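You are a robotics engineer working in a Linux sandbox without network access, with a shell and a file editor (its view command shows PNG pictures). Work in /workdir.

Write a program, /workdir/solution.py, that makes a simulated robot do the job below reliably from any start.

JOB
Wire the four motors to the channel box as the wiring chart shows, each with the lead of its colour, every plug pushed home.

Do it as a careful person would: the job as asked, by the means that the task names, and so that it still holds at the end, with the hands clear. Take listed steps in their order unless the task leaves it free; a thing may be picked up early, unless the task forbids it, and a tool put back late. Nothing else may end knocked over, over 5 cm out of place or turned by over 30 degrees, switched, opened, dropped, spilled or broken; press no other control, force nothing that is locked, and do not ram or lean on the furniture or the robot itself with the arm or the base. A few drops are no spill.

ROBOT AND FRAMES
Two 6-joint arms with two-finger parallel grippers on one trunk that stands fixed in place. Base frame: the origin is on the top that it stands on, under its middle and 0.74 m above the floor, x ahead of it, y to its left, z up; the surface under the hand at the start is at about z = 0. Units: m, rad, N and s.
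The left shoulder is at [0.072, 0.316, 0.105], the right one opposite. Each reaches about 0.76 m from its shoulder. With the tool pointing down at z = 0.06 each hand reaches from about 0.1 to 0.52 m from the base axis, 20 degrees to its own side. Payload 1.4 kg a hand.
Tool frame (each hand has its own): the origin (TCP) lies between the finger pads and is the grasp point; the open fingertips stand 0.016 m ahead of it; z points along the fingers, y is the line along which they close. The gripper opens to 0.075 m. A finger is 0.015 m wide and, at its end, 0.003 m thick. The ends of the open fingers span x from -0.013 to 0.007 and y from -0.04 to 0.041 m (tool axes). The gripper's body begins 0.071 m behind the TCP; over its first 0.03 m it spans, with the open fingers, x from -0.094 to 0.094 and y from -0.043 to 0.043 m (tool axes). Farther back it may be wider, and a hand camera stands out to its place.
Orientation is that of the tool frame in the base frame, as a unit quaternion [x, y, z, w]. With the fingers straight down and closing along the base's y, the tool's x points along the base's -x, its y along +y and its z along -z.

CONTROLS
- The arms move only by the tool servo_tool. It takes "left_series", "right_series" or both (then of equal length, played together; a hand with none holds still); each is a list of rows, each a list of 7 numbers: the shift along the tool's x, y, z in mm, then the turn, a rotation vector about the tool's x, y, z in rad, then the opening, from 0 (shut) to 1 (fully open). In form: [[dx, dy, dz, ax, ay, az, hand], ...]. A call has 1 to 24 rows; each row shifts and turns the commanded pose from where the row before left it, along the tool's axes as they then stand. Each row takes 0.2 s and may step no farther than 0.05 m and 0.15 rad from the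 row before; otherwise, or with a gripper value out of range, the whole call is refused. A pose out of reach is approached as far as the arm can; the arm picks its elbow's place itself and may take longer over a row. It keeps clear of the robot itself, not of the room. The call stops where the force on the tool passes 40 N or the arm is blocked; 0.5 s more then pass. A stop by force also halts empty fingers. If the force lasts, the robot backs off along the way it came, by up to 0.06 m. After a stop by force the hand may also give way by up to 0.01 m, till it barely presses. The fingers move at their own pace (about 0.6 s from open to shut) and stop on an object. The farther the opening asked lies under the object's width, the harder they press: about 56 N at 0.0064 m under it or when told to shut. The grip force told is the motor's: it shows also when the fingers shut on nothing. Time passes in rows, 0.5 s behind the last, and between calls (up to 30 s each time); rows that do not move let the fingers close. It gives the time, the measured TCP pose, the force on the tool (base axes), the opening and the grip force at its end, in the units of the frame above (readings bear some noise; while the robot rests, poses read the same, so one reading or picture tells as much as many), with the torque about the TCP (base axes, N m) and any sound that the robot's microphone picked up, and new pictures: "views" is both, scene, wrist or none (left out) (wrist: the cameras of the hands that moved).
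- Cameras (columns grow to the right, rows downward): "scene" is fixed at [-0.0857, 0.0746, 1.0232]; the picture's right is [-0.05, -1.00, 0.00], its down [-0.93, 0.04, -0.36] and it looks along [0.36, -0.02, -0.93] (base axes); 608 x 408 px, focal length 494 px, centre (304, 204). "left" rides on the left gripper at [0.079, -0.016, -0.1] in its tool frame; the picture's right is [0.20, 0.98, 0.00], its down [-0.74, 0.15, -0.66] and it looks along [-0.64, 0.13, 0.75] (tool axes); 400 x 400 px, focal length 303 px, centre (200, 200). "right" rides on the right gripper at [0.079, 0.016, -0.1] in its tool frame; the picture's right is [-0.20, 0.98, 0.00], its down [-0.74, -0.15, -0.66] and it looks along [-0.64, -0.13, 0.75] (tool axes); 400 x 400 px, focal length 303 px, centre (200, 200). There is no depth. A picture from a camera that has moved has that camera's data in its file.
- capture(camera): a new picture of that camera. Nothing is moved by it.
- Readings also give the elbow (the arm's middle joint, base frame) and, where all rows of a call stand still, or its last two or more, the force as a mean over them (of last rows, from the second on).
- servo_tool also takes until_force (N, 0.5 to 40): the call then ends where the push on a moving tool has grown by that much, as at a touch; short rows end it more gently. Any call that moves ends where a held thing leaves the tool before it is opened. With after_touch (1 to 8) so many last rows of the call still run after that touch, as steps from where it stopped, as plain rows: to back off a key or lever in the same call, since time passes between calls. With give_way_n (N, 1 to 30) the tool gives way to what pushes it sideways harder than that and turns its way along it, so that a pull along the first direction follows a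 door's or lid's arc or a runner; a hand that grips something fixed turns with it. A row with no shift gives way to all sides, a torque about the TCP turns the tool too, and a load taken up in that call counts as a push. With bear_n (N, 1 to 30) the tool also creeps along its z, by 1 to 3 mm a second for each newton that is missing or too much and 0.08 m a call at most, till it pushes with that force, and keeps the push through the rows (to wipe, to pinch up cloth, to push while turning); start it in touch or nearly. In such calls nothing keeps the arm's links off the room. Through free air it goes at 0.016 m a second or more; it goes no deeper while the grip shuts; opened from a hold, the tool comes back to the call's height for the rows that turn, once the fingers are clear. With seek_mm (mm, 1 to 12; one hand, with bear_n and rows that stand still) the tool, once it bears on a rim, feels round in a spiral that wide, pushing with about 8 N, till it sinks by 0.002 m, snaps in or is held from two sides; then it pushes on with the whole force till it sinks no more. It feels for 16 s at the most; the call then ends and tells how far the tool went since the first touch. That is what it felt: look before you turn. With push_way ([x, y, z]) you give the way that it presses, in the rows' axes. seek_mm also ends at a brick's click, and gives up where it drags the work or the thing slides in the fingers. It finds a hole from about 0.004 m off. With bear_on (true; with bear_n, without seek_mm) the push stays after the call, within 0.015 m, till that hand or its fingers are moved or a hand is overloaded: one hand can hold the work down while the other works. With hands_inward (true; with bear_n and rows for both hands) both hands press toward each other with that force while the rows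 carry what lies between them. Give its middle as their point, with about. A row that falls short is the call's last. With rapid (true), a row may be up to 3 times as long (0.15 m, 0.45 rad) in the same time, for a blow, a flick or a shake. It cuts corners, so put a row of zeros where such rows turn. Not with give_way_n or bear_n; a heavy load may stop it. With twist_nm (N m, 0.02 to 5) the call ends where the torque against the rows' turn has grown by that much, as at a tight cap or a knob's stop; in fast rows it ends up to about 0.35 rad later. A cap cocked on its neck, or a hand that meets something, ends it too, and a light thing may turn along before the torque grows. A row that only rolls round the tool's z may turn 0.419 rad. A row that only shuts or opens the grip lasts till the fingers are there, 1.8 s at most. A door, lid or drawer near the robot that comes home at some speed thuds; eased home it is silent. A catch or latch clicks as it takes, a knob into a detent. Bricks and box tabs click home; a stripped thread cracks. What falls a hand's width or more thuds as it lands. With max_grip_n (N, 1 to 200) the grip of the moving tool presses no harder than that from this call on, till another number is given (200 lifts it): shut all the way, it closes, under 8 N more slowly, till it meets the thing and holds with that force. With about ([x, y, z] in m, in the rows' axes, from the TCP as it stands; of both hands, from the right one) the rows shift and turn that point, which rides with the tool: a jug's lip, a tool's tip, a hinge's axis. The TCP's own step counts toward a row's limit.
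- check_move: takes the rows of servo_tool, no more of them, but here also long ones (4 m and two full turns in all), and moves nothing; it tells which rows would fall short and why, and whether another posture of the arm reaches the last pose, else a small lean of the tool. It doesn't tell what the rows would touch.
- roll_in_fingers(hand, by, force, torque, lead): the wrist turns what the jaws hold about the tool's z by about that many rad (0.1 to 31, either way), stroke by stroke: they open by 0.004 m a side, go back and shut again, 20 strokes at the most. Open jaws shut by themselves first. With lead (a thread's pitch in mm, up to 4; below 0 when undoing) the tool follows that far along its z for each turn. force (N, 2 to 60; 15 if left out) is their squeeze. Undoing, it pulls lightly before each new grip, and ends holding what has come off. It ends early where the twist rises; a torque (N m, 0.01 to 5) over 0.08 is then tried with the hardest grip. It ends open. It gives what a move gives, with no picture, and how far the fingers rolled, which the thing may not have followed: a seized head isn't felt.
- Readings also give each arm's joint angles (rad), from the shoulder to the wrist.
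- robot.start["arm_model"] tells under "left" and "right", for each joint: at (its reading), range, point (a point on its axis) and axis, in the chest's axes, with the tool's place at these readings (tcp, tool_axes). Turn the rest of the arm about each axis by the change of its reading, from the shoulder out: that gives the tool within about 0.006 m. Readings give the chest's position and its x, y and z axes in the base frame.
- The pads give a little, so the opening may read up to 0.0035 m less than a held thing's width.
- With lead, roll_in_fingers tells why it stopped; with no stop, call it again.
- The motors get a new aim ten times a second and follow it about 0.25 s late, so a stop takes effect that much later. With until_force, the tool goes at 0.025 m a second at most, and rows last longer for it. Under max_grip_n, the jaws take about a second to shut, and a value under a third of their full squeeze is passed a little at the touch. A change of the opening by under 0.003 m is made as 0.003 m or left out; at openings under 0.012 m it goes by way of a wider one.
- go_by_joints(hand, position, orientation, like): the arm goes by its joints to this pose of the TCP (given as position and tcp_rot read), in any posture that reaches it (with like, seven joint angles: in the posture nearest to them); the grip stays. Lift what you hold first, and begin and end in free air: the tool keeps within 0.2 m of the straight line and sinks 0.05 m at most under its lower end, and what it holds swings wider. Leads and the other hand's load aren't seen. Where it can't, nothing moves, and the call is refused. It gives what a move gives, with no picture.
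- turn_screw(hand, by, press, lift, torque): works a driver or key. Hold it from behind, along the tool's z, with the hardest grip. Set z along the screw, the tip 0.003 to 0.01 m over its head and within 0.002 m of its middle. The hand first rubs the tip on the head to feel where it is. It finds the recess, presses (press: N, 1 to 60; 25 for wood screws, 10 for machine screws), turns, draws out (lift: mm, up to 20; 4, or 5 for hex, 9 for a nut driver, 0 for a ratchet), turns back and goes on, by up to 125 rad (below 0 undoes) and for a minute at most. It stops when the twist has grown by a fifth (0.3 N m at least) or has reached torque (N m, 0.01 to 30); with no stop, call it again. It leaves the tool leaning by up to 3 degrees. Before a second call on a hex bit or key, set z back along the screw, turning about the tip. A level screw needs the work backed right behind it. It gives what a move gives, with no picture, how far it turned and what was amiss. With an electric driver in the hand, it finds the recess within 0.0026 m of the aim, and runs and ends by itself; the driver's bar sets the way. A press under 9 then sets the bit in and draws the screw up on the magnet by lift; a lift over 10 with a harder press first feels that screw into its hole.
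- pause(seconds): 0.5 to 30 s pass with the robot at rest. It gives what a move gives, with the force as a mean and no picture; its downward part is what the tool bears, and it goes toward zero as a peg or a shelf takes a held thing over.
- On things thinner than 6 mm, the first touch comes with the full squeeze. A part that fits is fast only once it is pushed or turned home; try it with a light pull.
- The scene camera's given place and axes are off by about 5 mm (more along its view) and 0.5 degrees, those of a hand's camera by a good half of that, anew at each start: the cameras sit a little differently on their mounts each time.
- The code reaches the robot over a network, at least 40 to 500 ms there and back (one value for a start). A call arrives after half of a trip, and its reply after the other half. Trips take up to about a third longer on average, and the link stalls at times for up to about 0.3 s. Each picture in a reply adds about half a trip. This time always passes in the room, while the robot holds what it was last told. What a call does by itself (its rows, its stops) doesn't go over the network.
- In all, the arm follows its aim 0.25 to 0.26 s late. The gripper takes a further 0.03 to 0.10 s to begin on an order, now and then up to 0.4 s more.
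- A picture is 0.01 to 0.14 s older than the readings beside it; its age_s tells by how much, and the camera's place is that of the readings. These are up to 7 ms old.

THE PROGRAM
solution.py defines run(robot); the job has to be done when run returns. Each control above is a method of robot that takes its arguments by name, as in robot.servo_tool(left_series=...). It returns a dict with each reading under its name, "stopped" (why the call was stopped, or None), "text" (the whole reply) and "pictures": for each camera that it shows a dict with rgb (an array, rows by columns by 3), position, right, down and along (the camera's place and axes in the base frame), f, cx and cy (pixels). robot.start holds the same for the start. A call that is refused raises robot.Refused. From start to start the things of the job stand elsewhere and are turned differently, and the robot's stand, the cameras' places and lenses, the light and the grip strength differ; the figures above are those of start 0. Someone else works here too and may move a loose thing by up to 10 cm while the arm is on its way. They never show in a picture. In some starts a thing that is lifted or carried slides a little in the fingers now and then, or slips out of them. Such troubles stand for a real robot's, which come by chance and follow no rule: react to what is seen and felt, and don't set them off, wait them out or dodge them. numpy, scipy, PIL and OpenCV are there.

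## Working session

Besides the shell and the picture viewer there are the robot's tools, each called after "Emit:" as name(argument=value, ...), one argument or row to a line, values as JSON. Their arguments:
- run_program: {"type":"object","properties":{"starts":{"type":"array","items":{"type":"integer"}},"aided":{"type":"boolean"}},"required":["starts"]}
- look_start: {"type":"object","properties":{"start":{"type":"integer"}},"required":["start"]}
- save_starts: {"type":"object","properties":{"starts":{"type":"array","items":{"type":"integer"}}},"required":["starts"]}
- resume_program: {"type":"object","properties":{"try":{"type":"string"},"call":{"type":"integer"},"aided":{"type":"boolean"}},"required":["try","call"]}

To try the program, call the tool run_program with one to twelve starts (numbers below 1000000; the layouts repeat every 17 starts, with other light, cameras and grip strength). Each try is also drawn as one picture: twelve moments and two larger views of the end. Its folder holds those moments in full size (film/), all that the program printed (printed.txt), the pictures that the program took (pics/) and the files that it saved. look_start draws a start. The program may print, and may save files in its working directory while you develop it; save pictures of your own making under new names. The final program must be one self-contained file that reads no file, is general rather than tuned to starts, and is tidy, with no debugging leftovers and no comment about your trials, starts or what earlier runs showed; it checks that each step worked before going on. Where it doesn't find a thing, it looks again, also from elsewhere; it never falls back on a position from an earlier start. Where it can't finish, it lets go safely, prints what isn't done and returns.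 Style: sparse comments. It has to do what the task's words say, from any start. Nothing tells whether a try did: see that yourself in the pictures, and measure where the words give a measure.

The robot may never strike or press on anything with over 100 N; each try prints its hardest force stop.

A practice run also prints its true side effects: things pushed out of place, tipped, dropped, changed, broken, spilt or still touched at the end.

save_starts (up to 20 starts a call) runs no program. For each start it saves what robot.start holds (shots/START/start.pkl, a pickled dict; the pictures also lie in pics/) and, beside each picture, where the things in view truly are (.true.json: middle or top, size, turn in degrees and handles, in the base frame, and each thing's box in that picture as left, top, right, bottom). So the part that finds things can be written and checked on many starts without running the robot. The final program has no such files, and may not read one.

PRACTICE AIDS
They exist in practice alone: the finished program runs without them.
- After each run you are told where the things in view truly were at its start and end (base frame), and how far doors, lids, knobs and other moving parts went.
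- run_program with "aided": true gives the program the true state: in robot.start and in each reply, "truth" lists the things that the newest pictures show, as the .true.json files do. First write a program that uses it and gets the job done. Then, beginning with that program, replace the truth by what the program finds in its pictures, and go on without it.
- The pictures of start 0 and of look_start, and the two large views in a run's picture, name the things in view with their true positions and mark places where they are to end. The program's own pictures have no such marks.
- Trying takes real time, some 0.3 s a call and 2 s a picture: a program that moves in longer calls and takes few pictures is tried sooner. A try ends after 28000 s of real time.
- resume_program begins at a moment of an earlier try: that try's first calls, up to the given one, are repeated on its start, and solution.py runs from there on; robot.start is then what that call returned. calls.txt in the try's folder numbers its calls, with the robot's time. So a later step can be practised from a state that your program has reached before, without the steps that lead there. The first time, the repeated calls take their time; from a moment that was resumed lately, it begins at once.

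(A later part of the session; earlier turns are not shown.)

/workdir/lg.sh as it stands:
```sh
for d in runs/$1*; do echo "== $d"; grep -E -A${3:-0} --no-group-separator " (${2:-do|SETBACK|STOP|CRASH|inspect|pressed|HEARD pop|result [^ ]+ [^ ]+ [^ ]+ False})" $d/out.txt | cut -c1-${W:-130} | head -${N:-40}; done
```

```bash
cd /workdir; W=80 N=18 sh lg.sh 033 "do|SETBACK|STOP|CRASH|place|HEARD pop|result [^ ]+ [^ ]+ [^ ]+ False"
```

```text
== runs/033_start17
24 53 do red WINCH right [292.6 96.8] 90.03 0.09678
26 58 place [139.6 -4.8] 105.8 right 6.911
104 157 do red 2 right [182.6 0.6] 81.07 0.2069
152 227 do black RIGHT right [231.7 22.3] 103.3 0.2234
154 232 place [152.1 94.7] 100.1 right 5.198
172 257 SETBACK a cord holds the black plug back
186 276 do black RIGHT right [257.9 48.6] 101 0.1321
188 281 place [165.9 117.7] 94.35 right 5.972
265 381 do black 4 right [175.8 61.4] 86.92 0.2584
== runs/033_start21
24 52 do black RIGHT right [287.1 193.2] 102.6 0.3186
27 63 place [172.8 116.2] 119.4 right 12.53
117 196 do green 3 left [317.8 494.5] 87.57 0.07834
119 202 place [321.8 380.6] 96.37 left 24.24
190 295 do green FAN left [285.5 404.4] 90.29 0.1121
242 380 do blue 1 left [231.1 520.4] 91.19 0.1657
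244 384 place [322.2 526.5] 107.6 left 3.17
321 485 do blue LEFT left [272.3 518.8] 82.41 0.1239
392 609 do red WINCH left [229.1 172.9] -179.4 1.624 1 to [245.5 143.4] 78.98
450 718 do red WINCH right [244.3 161.4] 117.1 0.9475
452 722 place [220.0 152.6] 107.7 right 39.33
523 821 result WINCH [0.000 0.000] False held [-0.565 -0.007 -0.272] [-0.004 0.0
547 862 do red 2 right [223.3 68.4] 92.63 0.3513
592 924 result 2 [0.000 0.000] False held [0.9 0.0 -0.3] [-0.051 -0.140 0.162]
615 961 result 2 [0.000 0.000] False held [1.0 0.0 -0.3] [-0.055 -0.239 0.106]
638 1001 do black 4 right [158.8 81.7] 96.49 0.2959
== runs/033_start22
25 69 do red WINCH right [250.1 76.0] 89.89 0.09551
27 75 place [232.8 143.6] 102.2 right 5.337
104 184 do red 2 right [228.7 107.2] 71.71 0.2774
154 266 do black RIGHT left [175.1 -27.4] 177.2 0.1751
156 271 place [116.9 71.4] 130.8 right 8.648
160 286 SETBACK the black plug is not where it was
164 301 do black RIGHT left [131.8 -24.0] -174.4 0.3652
166 306 place [111.5 48.2] 119.4 right 6.931
178 333 SETBACK no free way was found
194 366 do black RIGHT right [213.0 88.4] 140.4 0.5869
196 371 place [182.1 139.1] 90.68 right 53.13
216 406 SETBACK the black plug is not where it was
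220 415 do black RIGHT left [229.8 -52.5] -31.55 0.1952
222 421 place [111.2 48.4] 119.3 right 7.167
225 432 SETBACK the black plug is not where it was
233 457 do green 3 left [279.2 397.7] 102.7 0.05571
235 463 place [259.9 313.0] 96.42 left 20.62
316 577 do green FAN left [267.9 337.8] 68.86 0.06924
== runs/033_start25
24 53 do red WINCH right [294.7 97.8] 91.8 0.1984
97 206 do green 3 left [333.8 504.4] 103.3 0.8655
100 214 place [318.9 395.6] 93.37 left 26.36
172 314 do green FAN left [287.2 410.1] 72.33 0.1101
230 426 do blue 1 left [250.5 506.9] 88.32 0.9496
233 434 place [326.0 539.9] 104.7 left 3.174
303 531 do blue LEFT left [279.2 524.6] 77.46 0.1208
368 652 do black RIGHT right [238.3 187.0] 105.2 1.154
370 655 place [181.4 110.3] 122.1 right 27.76
455 780 do red 2 left [269.4 125.7] 66.74 0.1223
502 859 do black 4 right [155.2 95.4] 106.1 0.3784
549 930 result 4 [0.000 0.000] False held [0.8 0.0 -0.6] [0.045 0.359 0.033]
== runs/033_start27
24 49 do red WINCH right [282.5 119.3] 87.99 0.09516
26 54 place [227.6 157.5] 93.79 right 13.45
96 138 do red 2 right [201.9 112.4] 69.52 0.5751
172 241 do green 3 left [316.9 405.1] 87.39 0.06598
174 246 place [284.7 342.0] 99.24 left 45.37
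251 338 do green FAN left [260.8 361.0] 82.46 0.122
301 410 do blue 1 left [218.4 460.1] 95.48 0.1679
303 413 place [286.9 485.5] 93.29 left 3.408
377 501 do blue LEFT left [247.7 481.0] 81.33 0.138
440 593 do black RIGHT right [238.6 104.8] 147.4 1.339
442 596 place [147.6 114.9] 110.7 right 7.577
446 607 SETBACK the black plug is not where it was
461 637 do black RIGHT right [233.4 77.3] 116.8 0.7925
463 640 place [147.5 115.2] 110.7 right 27.43
466 651 SETBACK the black plug is not where it was
481 680 do black RIGHT right [233.4 77.8] 117 2.286
483 684 place [147.4 115.2] 110.7 right 27.56
486 694 SETBACK the black plug is not where it was
== runs/033_start29
24 59 do black RIGHT right [293.5 64.5] 76.98 0.3201
26 66 place [215.4 95.8] 92.83 right 4.564
105 185 do red WINCH left [308.7 -21.6] 35.13 0.1016
107 191 place [303.4 95.8] 98.36 right 2.808
196 321 result WINCH [0.000 0.000] False held [0.8 0.0 -0.4] [0.068 0.008 -0.146
227 381 do red 2 right [273.4 137.7] 83.63 0.1452
277 464 result 2 [0.000 0.000] False held [0.506 -0.021 -0.280] [-0.051 -0.084 0
301 506 result 2 [0.000 0.000] False held [0.6 0.0 -0.4] [-0.051 -0.263 0.074]
315 532 result 2 [0.0 1.5] False held [0.492 -0.022 -0.343] [-0.014 -0.096 0.114
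330 560 result 2 [0.0 -1.5] False held [0.360 -0.003 -0.298] [-0.029 -0.057 0.14
356 609 do black 4 right [213.2 48.9] 76.16 0.2046
```

```bash
cd /workdir && ls && wc -l src/*.py && cat mk.sh part.sh lg.sh && cat src/a_head.py src/b_arm.py
```

```text
F.pkl
G.pkl
P.pkl
V.pkl
an1.py
an2.py
an3.py
ba.py
ba2.py
ba3.py
ba4.py
c1.py
ds.py
e10.py
e11.py
e12.py
e13.py
e14.py
e2.py
e3.py
e4.py
e5.py
e6.py
e7.py
e8.py
e9.py
ed.py
edit1.py
edit2.py
edit3.py
edit4.py
exparm.py
expbase.py
film.py
fing.py
fmt.py
fv.py
kin.py
lg.sh
mk.sh
mont.py
off.py
p1.py
p2.py
p3.py
part.sh
pics
reach.py
runs
shots
show.py
solution.py
src
src_v1
src_v2
src_v3
src_v4
st.py
start0
t1.py
t10.py
t11.py
t12.py
t13.py
t14.py
t15.py
t16.py
t17.py
t18.py
t19.py
t2.py
t20.py
t21.py
t3.py
t4.py
t5.py
t6.py
t7.py
t8.py
t9.py
top.py
top2.py
v
views.pkl
vis.py
   68 src/a_head.py
  168 src/b_arm.py
  217 src/c_vision.py
  139 src/d_rig.py
   51 src/dev.py
  125 src/e_plug.py
  455 src/f_hand.py
  348 src/g_job.py
 1571 total
cat src/[a-h]_*.py src/dev.py > solution.py; python -c "import ast;ast.parse(open('solution.py').read())"
sh mk.sh; cat >> solution.py <<'F'
_adv=Job.advance
def _a(self):
    if not self.open_sockets('red') and not self.open_sockets('black'):
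        self.survey(-0.12); self.empty_searches=3; return
    _adv(self)
Job.advance=_a
F
for d in runs/$1*; do echo "== $d"; grep -E -A${3:-0} --no-group-separator " (${2:-do|SETBACK|STOP|CRASH|inspect|pressed|HEARD pop|result [^ ]+ [^ ]+ [^ ]+ False})" $d/out.txt | cut -c1-${W:-130} | head -${N:-40}; done
"""Wires the motors of a test rig to its channel box as the wiring chart shows."""
import copy
import itertools
from collections import namedtuple

import cv2
import numpy as np
from scipy.linalg import block_diag
from scipy.ndimage import map_coordinates
from scipy.spatial.transform import Rotation

HANDS = ("left", "right")
UP = np.array([0.0, 0.0, 1.0])


class Setback(Exception):
    """A step did not work out; the job may go on after a fresh look."""


def rot(v):
    angle = np.linalg.norm(v)
    if angle < 1e-12:
        return np.eye(3)
    x, y, z = np.asarray(v) / angle
    k = np.array([[0, -z, y], [z, 0, -x], [-y, x, 0]])
    return np.eye(3) + np.sin(angle) * k + (1 - np.cos(angle)) * k @ k


def rotvec(R):
    return Rotation.from_matrix(R).as_rotvec()


def wrap(angle):
    return (angle + np.pi) % (2 * np.pi) - np.pi


def frame(p=(0, 0, 0), R=None):
    T = np.eye(4)
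    T[:3, 3] = p
    if R is not None:
        T[:3, :3] = R
    return T


def inverse(T):
    return frame(-T[:3, :3].T @ T[:3, 3], T[:3, :3].T)


def apply(T, points):
    return np.asarray(points) @ T[:3, :3].T + T[:3, 3]


def flat(x, y, z, yaw):
    return frame((x, y, z), rot(UP * yaw))


def tool_pose(p, yaw, pitch):
    """Fingers down, leaning by pitch toward the heading yaw; the camera looks that way too."""
    return frame(p, rot(UP * yaw) @ rot([0, np.pi - pitch, 0]))


def shifted(T, by):
    return frame(T[:3, 3] + by, T[:3, :3])


def heading(T):
    return np.arctan2(-T[0, 1], T[1, 1])


# ---------------------------------------------------------------- arms

class Kinematics:
    JOINTS = [0, 1, 3, 4, 5, 6]

    def __init__(self, start, hand):
        model, chest = start["arm_model"][hand], np.array(start["chest position"])
        self.rest, self.limits, points, axes = (
            np.array(model[key])[self.JOINTS] for key in ("at", "range", "point", "axis"))
        self.points = points + chest
        self.axes = axes / np.linalg.norm(axes, axis=1)[:, None]
        self.tool = frame(model["tcp"] + chest, Rotation.from_matrix(np.transpose(model["tool_axes"])).as_matrix())
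        self.base = self.points[0]

    def chain(self, q):
        """The tool's pose and the joints' points and axes."""
        R, t, points, axes = np.eye(3), np.zeros(3), [], []
        for point, axis, turn in zip(self.points, self.axes, q - self.rest):
            points.append(R @ point + t)
            axes.append(R @ axis)
            R = R @ rot(axis * turn)
            t = points[-1] - R @ point
        return frame(t, R) @ self.tool, np.array(points), np.array(axes)

    def pose(self, q):
        return self.chain(q)[0]

    def jacobian(self, q):
        T, points, axes = self.chain(q)
        return T, np.vstack([np.cross(axes, T[:3, 3] - points).T, axes.T])

    def solve(self, goal, seed=None):
        if seed is None:
            out = goal[:3, 3] - 0.18 * goal[:3, 2] - self.base
            bearing = np.arctan2(out[1], out[0])
            seed = [bearing * self.axes[0, 2], 0.3, 1.6, 1.1, 1.57, 0.0]
            roll = self.chain(np.array(seed))[2][5, 2]
            seed[5] = wrap(heading(goal) - bearing) * np.sign(roll)
        q, weight = np.array(seed), np.repeat([1, 0.2], 3)
        for _ in range(25):
            T, J = self.jacobian(q)
            error = weight * np.r_[goal[:3, 3] - T[:3, 3], rotvec(goal[:3, :3] @ T[:3, :3].T)]
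            if np.linalg.norm(error) < 2e-5:
                return q
            J *= weight[:, None]
            step = np.linalg.solve(J.T @ J + 1e-5 * np.eye(6), J.T @ error)
            q = q + step * min(1, 0.5 / np.abs(step).max())
        return None

    def margin(self, q):
        """How far the joints are from their limits and the elbow from being stretched."""
        if q is None:
            return -1.0
        return min((q - self.limits[:, 0]).min(), (self.limits[:, 1] - q).min(), (q[2] - 0.3) / 3)


class Arm:
    """Steers one arm by its joints, making up for their friction and for the offsets of their readings."""
    STIFFNESS = np.array([80, 80, 80, 13, 10, 10.0])
    FRICTION = np.array([8, 18, 20, 21, 17, 13]) * 1e-3

    def __init__(self, robot, hand):
        self.robot, self.hand = robot, hand
        self.kin = Kinematics(robot.start, hand)
        self.offset = np.zeros(6)
        self.band = np.array([-self.FRICTION, self.FRICTION])
        self.opening, self.sounds = 1.0, []
        self.take(robot.start)
        self.command, self.aim, self.adrift = self.read_pose, self.q, True

    def take(self, reply):
        hand = self.hand
        angles = np.array(reply[hand + "_joint angles"])[Kinematics.JOINTS]
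        self.read_pose = frame(reply[hand + "_position"], self.kin.pose(angles)[:3, :3])
        refined = self.kin.solve(self.read_pose, angles)
        self.q = angles if refined is None else refined
        self.gap = reply[hand + "_finger_gap"]
        self.reply = reply
        if reply.get("heard"):
            self.sounds.append(str(reply["heard"]))

    @property
    def pose(self):
        return self.kin.pose(self.q + self.offset)

    def joints_for(self, goal, seed=None):
        q = self.kin.solve(goal, None if seed is None else seed + self.offset)
        return None if q is None else q - self.offset

    def send(self, aims, rest=2, **options):
        """Plays joint aims as rows; False if the robot stopped or fell short on the way."""
        rows = []
        for aim in aims:
            goal = self.kin.pose(aim)
            shift, turn = goal[:3, 3] - self.command[:3, 3], rotvec(self.command[:3, :3].T @ goal[:3, :3])
            count = int(max(np.linalg.norm(shift) / 0.045, np.linalg.norm(turn) / 0.14)) + 1
            for k in range(count):
                R = self.command[:3, :3] @ rot(turn * k / count)
                rows.append(np.r_[R.T @ shift * 1000 / count, turn / count, self.opening].tolist())
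            self.command, self.aim = goal, aim
        rows += [[0.0] * 6 + [self.opening]] * rest
        for k in range(0, len(rows), 24):
            self.take(self.robot.servo_tool(**{self.hand + "_series": rows[k:k + 24]}, **options))
            if self.reply["stopped"] or "out of reach" in self.reply["text"]:
                self.command, self.aim, self.adrift = self.read_pose, self.q, True
                return False
        return True

    def anchor(self):
        """Rows are relative, so after a stop one absolute move tells the commanded pose again."""
        if self.adrift:
            self.take(self.robot.go_by_joints(
                hand=self.hand, position=self.command[:3, 3].tolist(), like=self.reply[self.hand + "_joint angles"],
                orientation=Rotation.from_matrix(self.command[:3, :3]).as_quat().tolist()))
            self.adrift = False

    def follow(self, path, rest=2, learn=True):
        """Runs through joint readings, with each aim led ahead by the joint's friction."""
        path = np.array([self.q, *path])
        speed = np.diff(path, axis=0)
        way = np.clip(np.vstack([speed, speed[-1:]]) * len(speed) / 0.002, -1, 1)
        aims = path + self.band.mean(0) + way * (self.band[1] - self.band[0]) / 2
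        before = self.q
        if not self.send(aims, rest):
            return False
        lag = aims[-1] - self.q
        if learn and rest >= 2:
            for side, sign in enumerate((-1, 1)):
                moved = (sign * way[-1] >= 1) & (sign * (self.q - before) > 0.004) & (abs(lag) < 0.06)
                self.band[side, moved] += 0.4 * (lag - self.band[side])[moved]
        return True

    def load(self, q):
        """The force on the tool that would explain how far the arm is from the joint readings it was sent to."""
        J = self.kin.jacobian(self.q + self.offset)[1][:3] / (self.STIFFNESS * self.FRICTION)
        return np.linalg.solve(J @ J.T + 0.01 * np.eye(3), J @ ((self.q - q) / self.FRICTION))

    def line(self, start, goal, seed, step=0.035):
        """Joint readings along a straight line, or None where it leaves the arm's range."""
        end = self.joints_for(goal)
        if self.kin.margin(end) < 0.03:
            return None
        joints = self.kin.chain(end)[2][:, 2] * (end - seed)
        swing = np.sign(self.kin.axes[0, 2]) * (end - seed)[0] + joints[5]
        swing += wrap(heading(goal) - heading(start) - swing)
        lean = rotvec(start[:3, :3].T @ rot(-UP * swing) @ goal[:3, :3])
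        shift = goal[:3, 3] - start[:3, 3]
        count = int(max(np.linalg.norm(shift) / step, (abs(swing) + np.linalg.norm(lean)) / 0.12)) + 1
        path = [seed]
        for t in np.arange(1, count + 1) / count:
            R = rot(UP * swing * t) @ start[:3, :3] @ rot(lean * t)
            path.append(self.joints_for(frame(start[:3, 3] + shift * t, R), path[-1]))
            if self.kin.margin(path[-1]) < 0.03 or np.abs(path[-1] - path[-2]).max() > 0.45:
                return None
        return path[1:]

    def move(self, goal, step=0.035, **options):
        path = self.line(self.pose, goal, self.q, step)
        if path is None:
            raise Setback("a pose is out of reach")
        if not self.follow(path, **options):
            raise Setback("the arm was stopped")

    def set_opening(self, opening):
        self.opening = opening
        self.send([], rest=2)
```

```bash
cd /workdir && cat src/g_job.py
```

```text
# ---------------------------------------------------------------- the job

Move = namedtuple("Move", "cost colour plug socket hand picture")


class Job:
    ROUNDS = 40
    SPOTS = (-0.09, 0.26, 0.1, -0.23, 0.4, -0.34)

    def __init__(self, robot):
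        self.robot = robot
        arms = {hand: Arm(robot, hand) for hand in HANDS}
        self.rig = Rig(arms)
        self.hands = [Hand(arms[hand], self.rig) for hand in HANDS]
        self.wiring, self.tried, self.expected = None, [], None
        self.checked, self.pressed, self.empty_searches = set(), set(), 0

    def use(self, hand):
        for other in self.hands:
            if other is not hand:
                other.park()
        return hand

    def view(self, x, y, z, yaw, pitch, rig=None):
        return (self.rig.pose if rig is None else rig) @ tool_pose((x, y, z), np.radians(yaw), np.radians(pitch))

    def nearest_first(self, y):
        return sorted(self.hands, key=lambda hand: -hand.side * y)

    def pictures_of_table(self):
        for hand in self.hands:
            hand.park()
        yield Picture(self.robot.capture(camera="scene")["pictures"]["scene"])
        for yaw, hand in itertools.product((-20, 15, -50), self.hands):
            pose = tool_pose((0.24, 0.24 * hand.side, 0.18), np.radians(yaw) * hand.side, np.radians(22))
            yield self.use(hand).look_from(pose)

    def find_rig(self):
        for picture in self.pictures_of_table():
            for x, y, _ in self.rig.guesses(picture)[:1]:
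                for hand, (aside, yaw, height) in itertools.product(self.nearest_first(y), ((0.1, -20, 0.13), (0, 0, 0.15))):
                    pose = self.view(-0.13, aside * hand.side, height, yaw * hand.side, 28, frame((x, y, 0)))
                    if hand.gets_to(pose) and self.rig.find(hand.arm, self.use(hand).look_from(pose)):
                        return
        raise Setback("the rig was not found")

    def calibrate(self, hand):
        """Looks at the rig from several sides, which tells the offsets of this arm's joints."""
        good = 0
        for x, y, z, yaw in ((-0.13, 0.12, 0.12, -20), (-0.08, 0.2, 0.09, -55), (-0.08, 0.1, 0.09, 35),
                             (-0.1, 0.15, 0.1, 0), (-0.13, 0.25, 0.12, -35), (-0.15, 0.2, 0.14, -10)):
            pose = self.view(x, y * hand.side, z, yaw * hand.side, 30)
            if good < 3 and hand.gets_to(pose):
                picture = self.use(hand).look_from(pose)
                good += self.rig.measure(hand.arm, picture, *((20, 20) if good else (45, 60)), 0.7)
        if good < 2:
            self.rig.lost = True
            raise Setback(f"the {hand.arm.hand} hand does not see the rig")
        hand.calibrated = True

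    def read_wiring(self):
        for x, y, pitch in itertools.product((-0.1, -0.15), (0, 0.08, -0.08), (52, 44)):
            pose = self.view(x, y, 0.22, 0, pitch)
            hand = next((hand for hand in self.nearest_first(self.rig.place[1] + 0.05) if hand.gets_to(pose)), None)
            self.wiring = hand and read_chart(self.use(hand).look_from(pose))
            if self.wiring:
                return
        raise Setback("the chart could not be read")

    def prepare(self):
        if self.rig.lost:
            self.find_rig()
        for hand in sorted(self.hands, key=lambda hand: hand.parked):
            if not hand.calibrated:
                self.calibrate(hand)
            if not self.wiring:
                self.read_wiring()
                note('wiring', self.wiring, self.rig.place)

    def open_sockets(self, colour):
        return [socket for socket in self.wiring[colour] if socket not in self.rig.taken]

    def on_table(self, points):
        x, y, _ = apply(inverse(self.rig.pose), points).T
        beside = (abs(y) > 0.26) & (x < 0.05)
        feet = np.min([np.linalg.norm(points[:, :2] - hand.arm.kin.base[:2], axis=1) for hand in self.hands], 0)
        return ((x < -0.012) | beside) & (points[:, 0] > 0.08) & (feet > 0.07)

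    def survey(self, spot, round_=0, depth=None):
        """A picture of the table in front of the rig, around a place along it."""
        middle = np.array([depth or 0.055 - self.rig.place[0] / 2, spot])
        yaws = (80, -80, 60, -60, 30, -30, 0)[::-1 if round_ else 1]
        hands = sorted(self.hands, key=lambda hand: hand.parked)
        for yaw, (back, pitch), hand in itertools.product(yaws, ((0.08, 17), (0.04, 3)), hands):
            x, y = middle - back * np.array([np.cos(np.radians(yaw)), np.sin(np.radians(yaw))])
            pose = self.view(x, y, 0.13, yaw, pitch)
            if hand.gets_to(pose):
                picture = self.use(hand).look_from(pose)
                self.rig.measure(hand.arm, picture, 12, 10, 0.7)
                return picture
        return None

    def staging(self, colour, plug, socket, things):
        """A hand, a grasp and a place that bring a plug within reach of a hand that serves the socket."""
        takers = [hand for hand in self.hands if hand.can_serve(socket)]
        givers = [(hand, style) for style in Hand.STYLES for hand in self.hands if hand.can_grasp(plug, style)]
        givers.sort(key=lambda giver: self.failures(plug, giver))
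        anchors = [apply(self.rig.pose, self.rig.socket(name)) for name in self.wiring[colour] if name in self.rig.taken]
        places = []
        for x, y, yaw in itertools.product(np.arange(-0.19, -0.06, 0.03), np.arange(-5, 6) * 0.03, np.arange(-4, 5) * 0.45):
            place = self.rig.pose @ flat(x, self.along(plug) + y, 0, yaw)
            step, back = place[:3, 3] - plug[:3, 3], wrap(bearing(plug) - bearing(place))
            if (np.linalg.norm(step) > 0.025 and abs(back) < 1.8
                    and all(np.linalg.norm(place[:3, 3] - anchor) < 0.3 for anchor in anchors)):
                cost = (np.linalg.norm(step) - 0.4 * step @ place[:3, 0] + 0.04 * abs(yaw) + 5 * crowding(place, *things)
                        + 0.6 * len(anchors) * abs(self.along(place) - Rig.SOCKETS[socket]))
                places.append((cost, place, back))
        places.sort(key=lambda entry: entry[0])
        # The cord turns a released plug most of the way back.
        for spring, (hand, style) in itertools.product((0.7, 0.35, 0.0), givers):
            for _, place, back in places:
                results = [place @ flat(0, 0, 0, turn) for turn in (spring * back + 0.1, spring * back - 0.1, 0)]
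                if (all(hand.reaches(level(place, height) @ grasp_pose(*style[:2])) for height in (0.04, 0))
                        and any(all(taker.can_grasp(result) for result in results) for taker in takers)):
                    return hand, style, place
        return None

    def along(self, pose):
        return apply(inverse(self.rig.pose), pose[:3, 3])[1]

    def resting_place(self, hand, colour, socket, picture):
        """A free place for a lead's second plug, from which a hand can take it to its socket; None if there is none."""
        other = next(name for name in self.wiring[colour] if name != socket)
        start, side = Rig.SOCKETS[socket], np.sign(Rig.SOCKETS[other] - Rig.SOCKETS[socket])
        pictures = [picture, *filter(None, [self.survey(start + 0.22 * side)])]
        points, areas = map(np.concatenate, zip(*(clutter(view, (), set(COLOURS) - {colour}) for view in pictures)))
        places = []
        for radius, angle, turn in itertools.product((0.21, 0.24, 0.27), np.arange(1.85, 3.2, 0.1), (-0.9, -0.6, -0.3, 0)):
            place = self.rig.pose @ flat(radius * np.cos(angle), start + side * radius * np.sin(angle), 0, side * (angle + turn))
            around = apply(place, [(0.03, 0, 0), (-0.03, 0, 0), (0, 0.03, 0), (0, -0.03, 0)])
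            unseen = ~np.any([view.shows(view.project(around)) for view in pictures], 0)
            nearness = np.exp(-0.5 * (np.linalg.norm(points - place[:3, 3], axis=1) / 0.03) ** 2)
            if self.on_table(around + 0.035 * self.rig.pose[:3, 0]).all():
                places.append((250 * areas @ nearness + 0.01 * unseen.sum() + 0.006 * abs(angle + turn - 1.7)
                               + 0.003 * abs(turn) + 0.1 * abs(radius - 0.25), place))
        takers = [(taker, abs(taker.roll_for(other))) for taker in self.hands if taker.can_serve(other)]
        choices = [(cost + 0.03 * roll, place, taker) for cost, place in places for taker, roll in takers]
        for cost, place, taker in sorted(choices, key=lambda choice: choice[0]):
            if all(taker.can_grasp(place @ flat(-0.02, 0, 0, side * turn)) for turn in (-0.5, 0.1)) and hand.laying(place):
                note('place', place[:2, 3] * 1000, np.degrees(bearing(place)), taker.arm.hand, cost * 1000)
                return place
        return None

    def failures(self, plug, grasp=None):
        """How often a plug was gone for in vain where it lies, in all or with one grasp."""
        return sum(np.linalg.norm(plug[:3, 3] - place) < 0.015 and grasp in (None, used) for place, used in self.tried)

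    def out_of_turn(self, colour):
        """A lead that is begun is finished first, unless its loop would cover a lead that is to span it."""
        def due(colour):
            low, high = sorted(Rig.SOCKETS[name] for name in self.wiring[colour])
            spanning = (other for other in COLOURS if min(ends := [Rig.SOCKETS[name] for name in self.wiring[other]]) < low and max(ends) > high)
            return not any(map(self.open_sockets, spanning))

        begun = [other for other in COLOURS if len(self.open_sockets(other)) == 1 and due(other)]
        if len(self.open_sockets(colour)) == 1:
            return 0.0 if due(colour) else 1.5
        return 0.8 * bool(begun) + 0.2 * (not due(colour))

    def moves(self, picture):
        """What could be done with the plugs in a picture; a move without a hand is a relay."""
        found = []
        for colour in COLOURS:
            sockets = sorted(self.open_sockets(colour), key=Rig.SOCKETS.get)
            for plug in find_plugs(picture, colour, self.on_table) if sockets else []:
                things = clutter(picture, [plug])
                trouble = 40 * min(crowding(plug, *things), 0.03) + self.failures(plug) + self.out_of_turn(colour)
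                depth = -apply(inverse(self.rig.pose), plug[:3, 3])[0]
                for order, socket in enumerate(sockets):
                    hands = [hand for hand in self.hands if hand.can_serve(socket) and hand.can_grasp(plug)]
                    note('option', colour, socket, plug[:3, 3] * 1000, np.degrees(bearing(plug)), crowding(plug, *things) * 1000, [h.arm.hand for h in hands], trouble)
                    for hand in hands:
                        extra = 0.3 * order + 0.5 * self.failures(plug, (hand, Hand.STYLES[0]))
                        found.append(Move(trouble + extra + depth + 0.2 * abs(hand.roll_for(socket)), colour, plug, socket, hand, picture))
                    found.append(Move(trouble + depth + 1.2, colour, plug, socket, None, picture))
        return found

    def drag(self, spot, ways):
        """Pinches a cord at a spot and leads it along the first way, a list of shifts, that a hand can go."""
        for way, style, hand in itertools.product(ways, sorted(Hand.STYLES, key=lambda style: style[1]), self.hands):
            grasp = hand.grasp_for(spot, style)
            if grasp is None:
                continue
            stops = [shifted(level(spot) @ grasp, shift) for shift in (np.zeros(3), *way)]
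            if all(hand.reaches(stop) for stop in stops) and hand.gets_to(shifted(stops[0], 0.03 * UP)):
                self.tried.append((spot[:3, 3], None))
                note('do', 'tug', hand.arm.hand, Hand.STYLES.index(style), *[stop[:3, 3] * 1000 for stop in stops])
                self.use(hand).tug(stops)
                return True
        return False

    def pull_out(self, cord):
        """Drags a plug toward the open table by its cord; False if no hand gets at that either."""
        for spot in sorted(cord, key=self.failures):
            offs = [(back, apply(inverse(self.rig.pose) @ spot, (-back, 0, 0))[0] - x)
                    for back in (0.06, 0.03) for x in (-0.12, -0.09, -0.15)]
            if self.drag(spot, [[-back * spot[:3, 0] - np.clip(off, -0.1, 0.1) * self.rig.pose[:3, 0]] for back, off in offs]):
                return True
        return False

    def make(self, move):
        """Puts a plug into its socket, or else nearer to the hand that can; False if no hand gets at it."""
        _, colour, plug, socket, hand, picture = move
        style, place = Hand.STYLES[0], None
        if hand is None:
            hand, style, place = self.staging(colour, plug, socket, clutter(picture, [plug])) or (None,) * 3
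        if hand is None:
            return False
        self.tried.append((plug[:3, 3], (hand, style)))
        self.expected = self.along(plug if place is None else place)
        note('do', colour, socket, hand.arm.hand, plug[:2, 3] * 1000, np.degrees(bearing(plug)), move.cost, *([] if place is None else [Hand.STYLES.index(style), 'to', place[:2, 3] * 1000, np.degrees(bearing(place))]))
        begins = place is None and len(self.open_sockets(colour)) == 2
        rest = self.resting_place(hand, colour, socket, picture) if begins else None
        self.use(hand).pick(colour, plug, style)
        if rest is not None:
            hand.lay_out(rest)
            self.expected = self.along(rest)
        if place is None:
            hand.insert(socket)
            self.expected = self.expected if begins else None
        else:
            hand.put_down(place)
        return True

    def advance(self):
        """Looks along the table till an easy move shows, or everywhere, and makes the best move found."""
        wanted = [Rig.SOCKETS[name] for colour in COLOURS for name in self.open_sockets(colour)]
        spots = sorted(self.SPOTS, key=lambda spot: not any(0.005 < spot * y for y in wanted))
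        if self.expected is not None:
            spots.insert(0, self.expected - 0.03)
        moves = []
        for round_ in range(2):
            for picture in filter(None, (self.survey(spot, round_) for spot in spots)):
                moves = sorted(moves + self.moves(picture), key=lambda move: move.cost)
                if moves and moves[0].cost < 0.65:
                    break
            if any(self.make(move) for move in moves if self.failures(move.plug) < 3):
                return
        cords = [trace_cord(move.picture, move.colour, level(move.plug)) for move in moves if move.hand is None]
        if not any(self.pull_out(cord) for cord in sorted(cords, key=len, reverse=True)):
            self.empty_searches += 1
            self.rig.lost, self.tried = True, []
            raise Setback("no loose plug was found within reach")

    def colour_for(self, socket):
        return next(colour for colour in COLOURS if socket in self.wiring[colour])

    def protrusion(self, picture, socket):
        """How far the plug of the right colour stands out from its seat; None if the picture shows none there."""
        seat = self.rig.pose @ self.rig.seat(socket)
        home, loose = (plug_outline(picture, self.colour_for(socket), seat @ frame((-out, 0, 0)),
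                                    (0.002, 0.0005, 0.0005, 0.15, 0.04, 0.04), 1.5).refine((4, 3, 2, 2)) for out in (0, 0.005))
        fit = loose if loose.share > home.share + 0.08 else home
        note('seat', fit, socket, (inverse(seat) @ fit.pose)[:3, 3] * 1000, home.share, loose.share)
        return -(inverse(seat) @ fit.pose)[0, 3] if fit.share > 0.6 and fit.seen > 40 else None

    def inspect(self):
        """Looks whether each plug that was put in is still home; one that hangs loose is pushed again."""
        outs = {}
        for (x, aside, yaw, pitch), y in itertools.product(
                ((-0.05, 0, 0, 12), (-0.07, 0.05, -30, 20), (-0.07, -0.05, 30, 20), (-0.09, 0.02, 0, 30)), (0.167, 0, -0.167)):
            near = [socket for socket in self.rig.taken - self.home(outs) if abs(Rig.SOCKETS[socket] - y) < 0.07]
            pose = self.view(x, y + aside, 0.1, yaw, pitch)
            hand = next((hand for hand in self.nearest_first(pose[1, 3]) if hand.gets_to(pose)), None)
            if not near or not hand:
                continue
            picture = self.use(hand).look_from(pose)
            rig_view = copy.copy(picture)
            if self.rig.measure(hand.arm, rig_view, 12, 10, 0.5):
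                picture.pose = rig_view.pose
                found = {socket: self.protrusion(picture, socket) for socket in near}
                outs.update({socket: out for socket, out in found.items() if out is not None})
        note('inspect', self.rig.taken - set(outs), set(outs) - self.home(outs))
        self.rig.taken, self.checked = set(outs), self.home(outs)
        for socket in self.rig.taken - self.checked:
            plug = self.rig.pose @ self.rig.seat(socket) @ frame((-outs[socket], 0, 0))
            self.use(self.nearest_first(plug[1, 3])[0]).press_home(self.colour_for(socket), plug)
            self.pressed.add(socket)

    def home(self, outs):
        return {socket for socket, out in outs.items() if out < (0.002 if socket in self.pressed else 0.0012)}

    def heard_pop(self):
        sounds = [sound for hand in self.hands for sound in hand.arm.sounds]
        for hand in self.hands:
            hand.arm.sounds = []
        return any("pop" in sound for sound in sounds)

    def recover(self):
        """Lays down whatever a hand still holds and takes the hands out of the way."""
        for hand in sorted(self.hands, key=lambda hand: hand.held is None):
            try:
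                if hand.held is not None and hand.grips():
                    plug = inverse(self.rig.pose) @ hand.arm.pose @ hand.held
                    hand.put_down(self.rig.pose @ flat(min(plug[0, 3], -0.08), plug[1, 3], 0, bearing(plug)))
            except Setback:
                pass
            try:
                if hand.held is not None:
                    hand.let_go()
                if hand.arm.adrift:
                    hand.park()
            except (Setback, self.robot.Refused):
                pass

    def run(self):
        for _ in range(self.ROUNDS):
            if len(self.checked) == len(Rig.SOCKETS) or self.empty_searches == 3:
                break
            try:
                self.prepare()
                if self.heard_pop() or len(self.rig.taken) == len(Rig.SOCKETS):
                    self.inspect()
                else:
                    self.advance()
            except (Setback, self.robot.Refused) as setback:
                note('SETBACK', setback)
                print(f"Setback: {setback}.")
                self.recover()
        for hand in self.hands:
            try:
                hand.park()
            except (Setback, self.robot.Refused) as setback:
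                print(f"The {hand.arm.hand} hand could not be parked: {setback}.")
        empty = [socket for socket in Rig.SOCKETS if socket not in self.rig.taken]
        unsure = [socket for socket in Rig.SOCKETS if socket not in self.checked]
        if empty:
            print("Not done: no plug is in " + ", ".join(empty) + ".")
        elif unsure:
            print("Not done: the plug was not seen home in " + ", ".join(unsure) + ".")
        else:
            print("All eight plugs are home.")


def run(robot):
    Job(robot).run()
```

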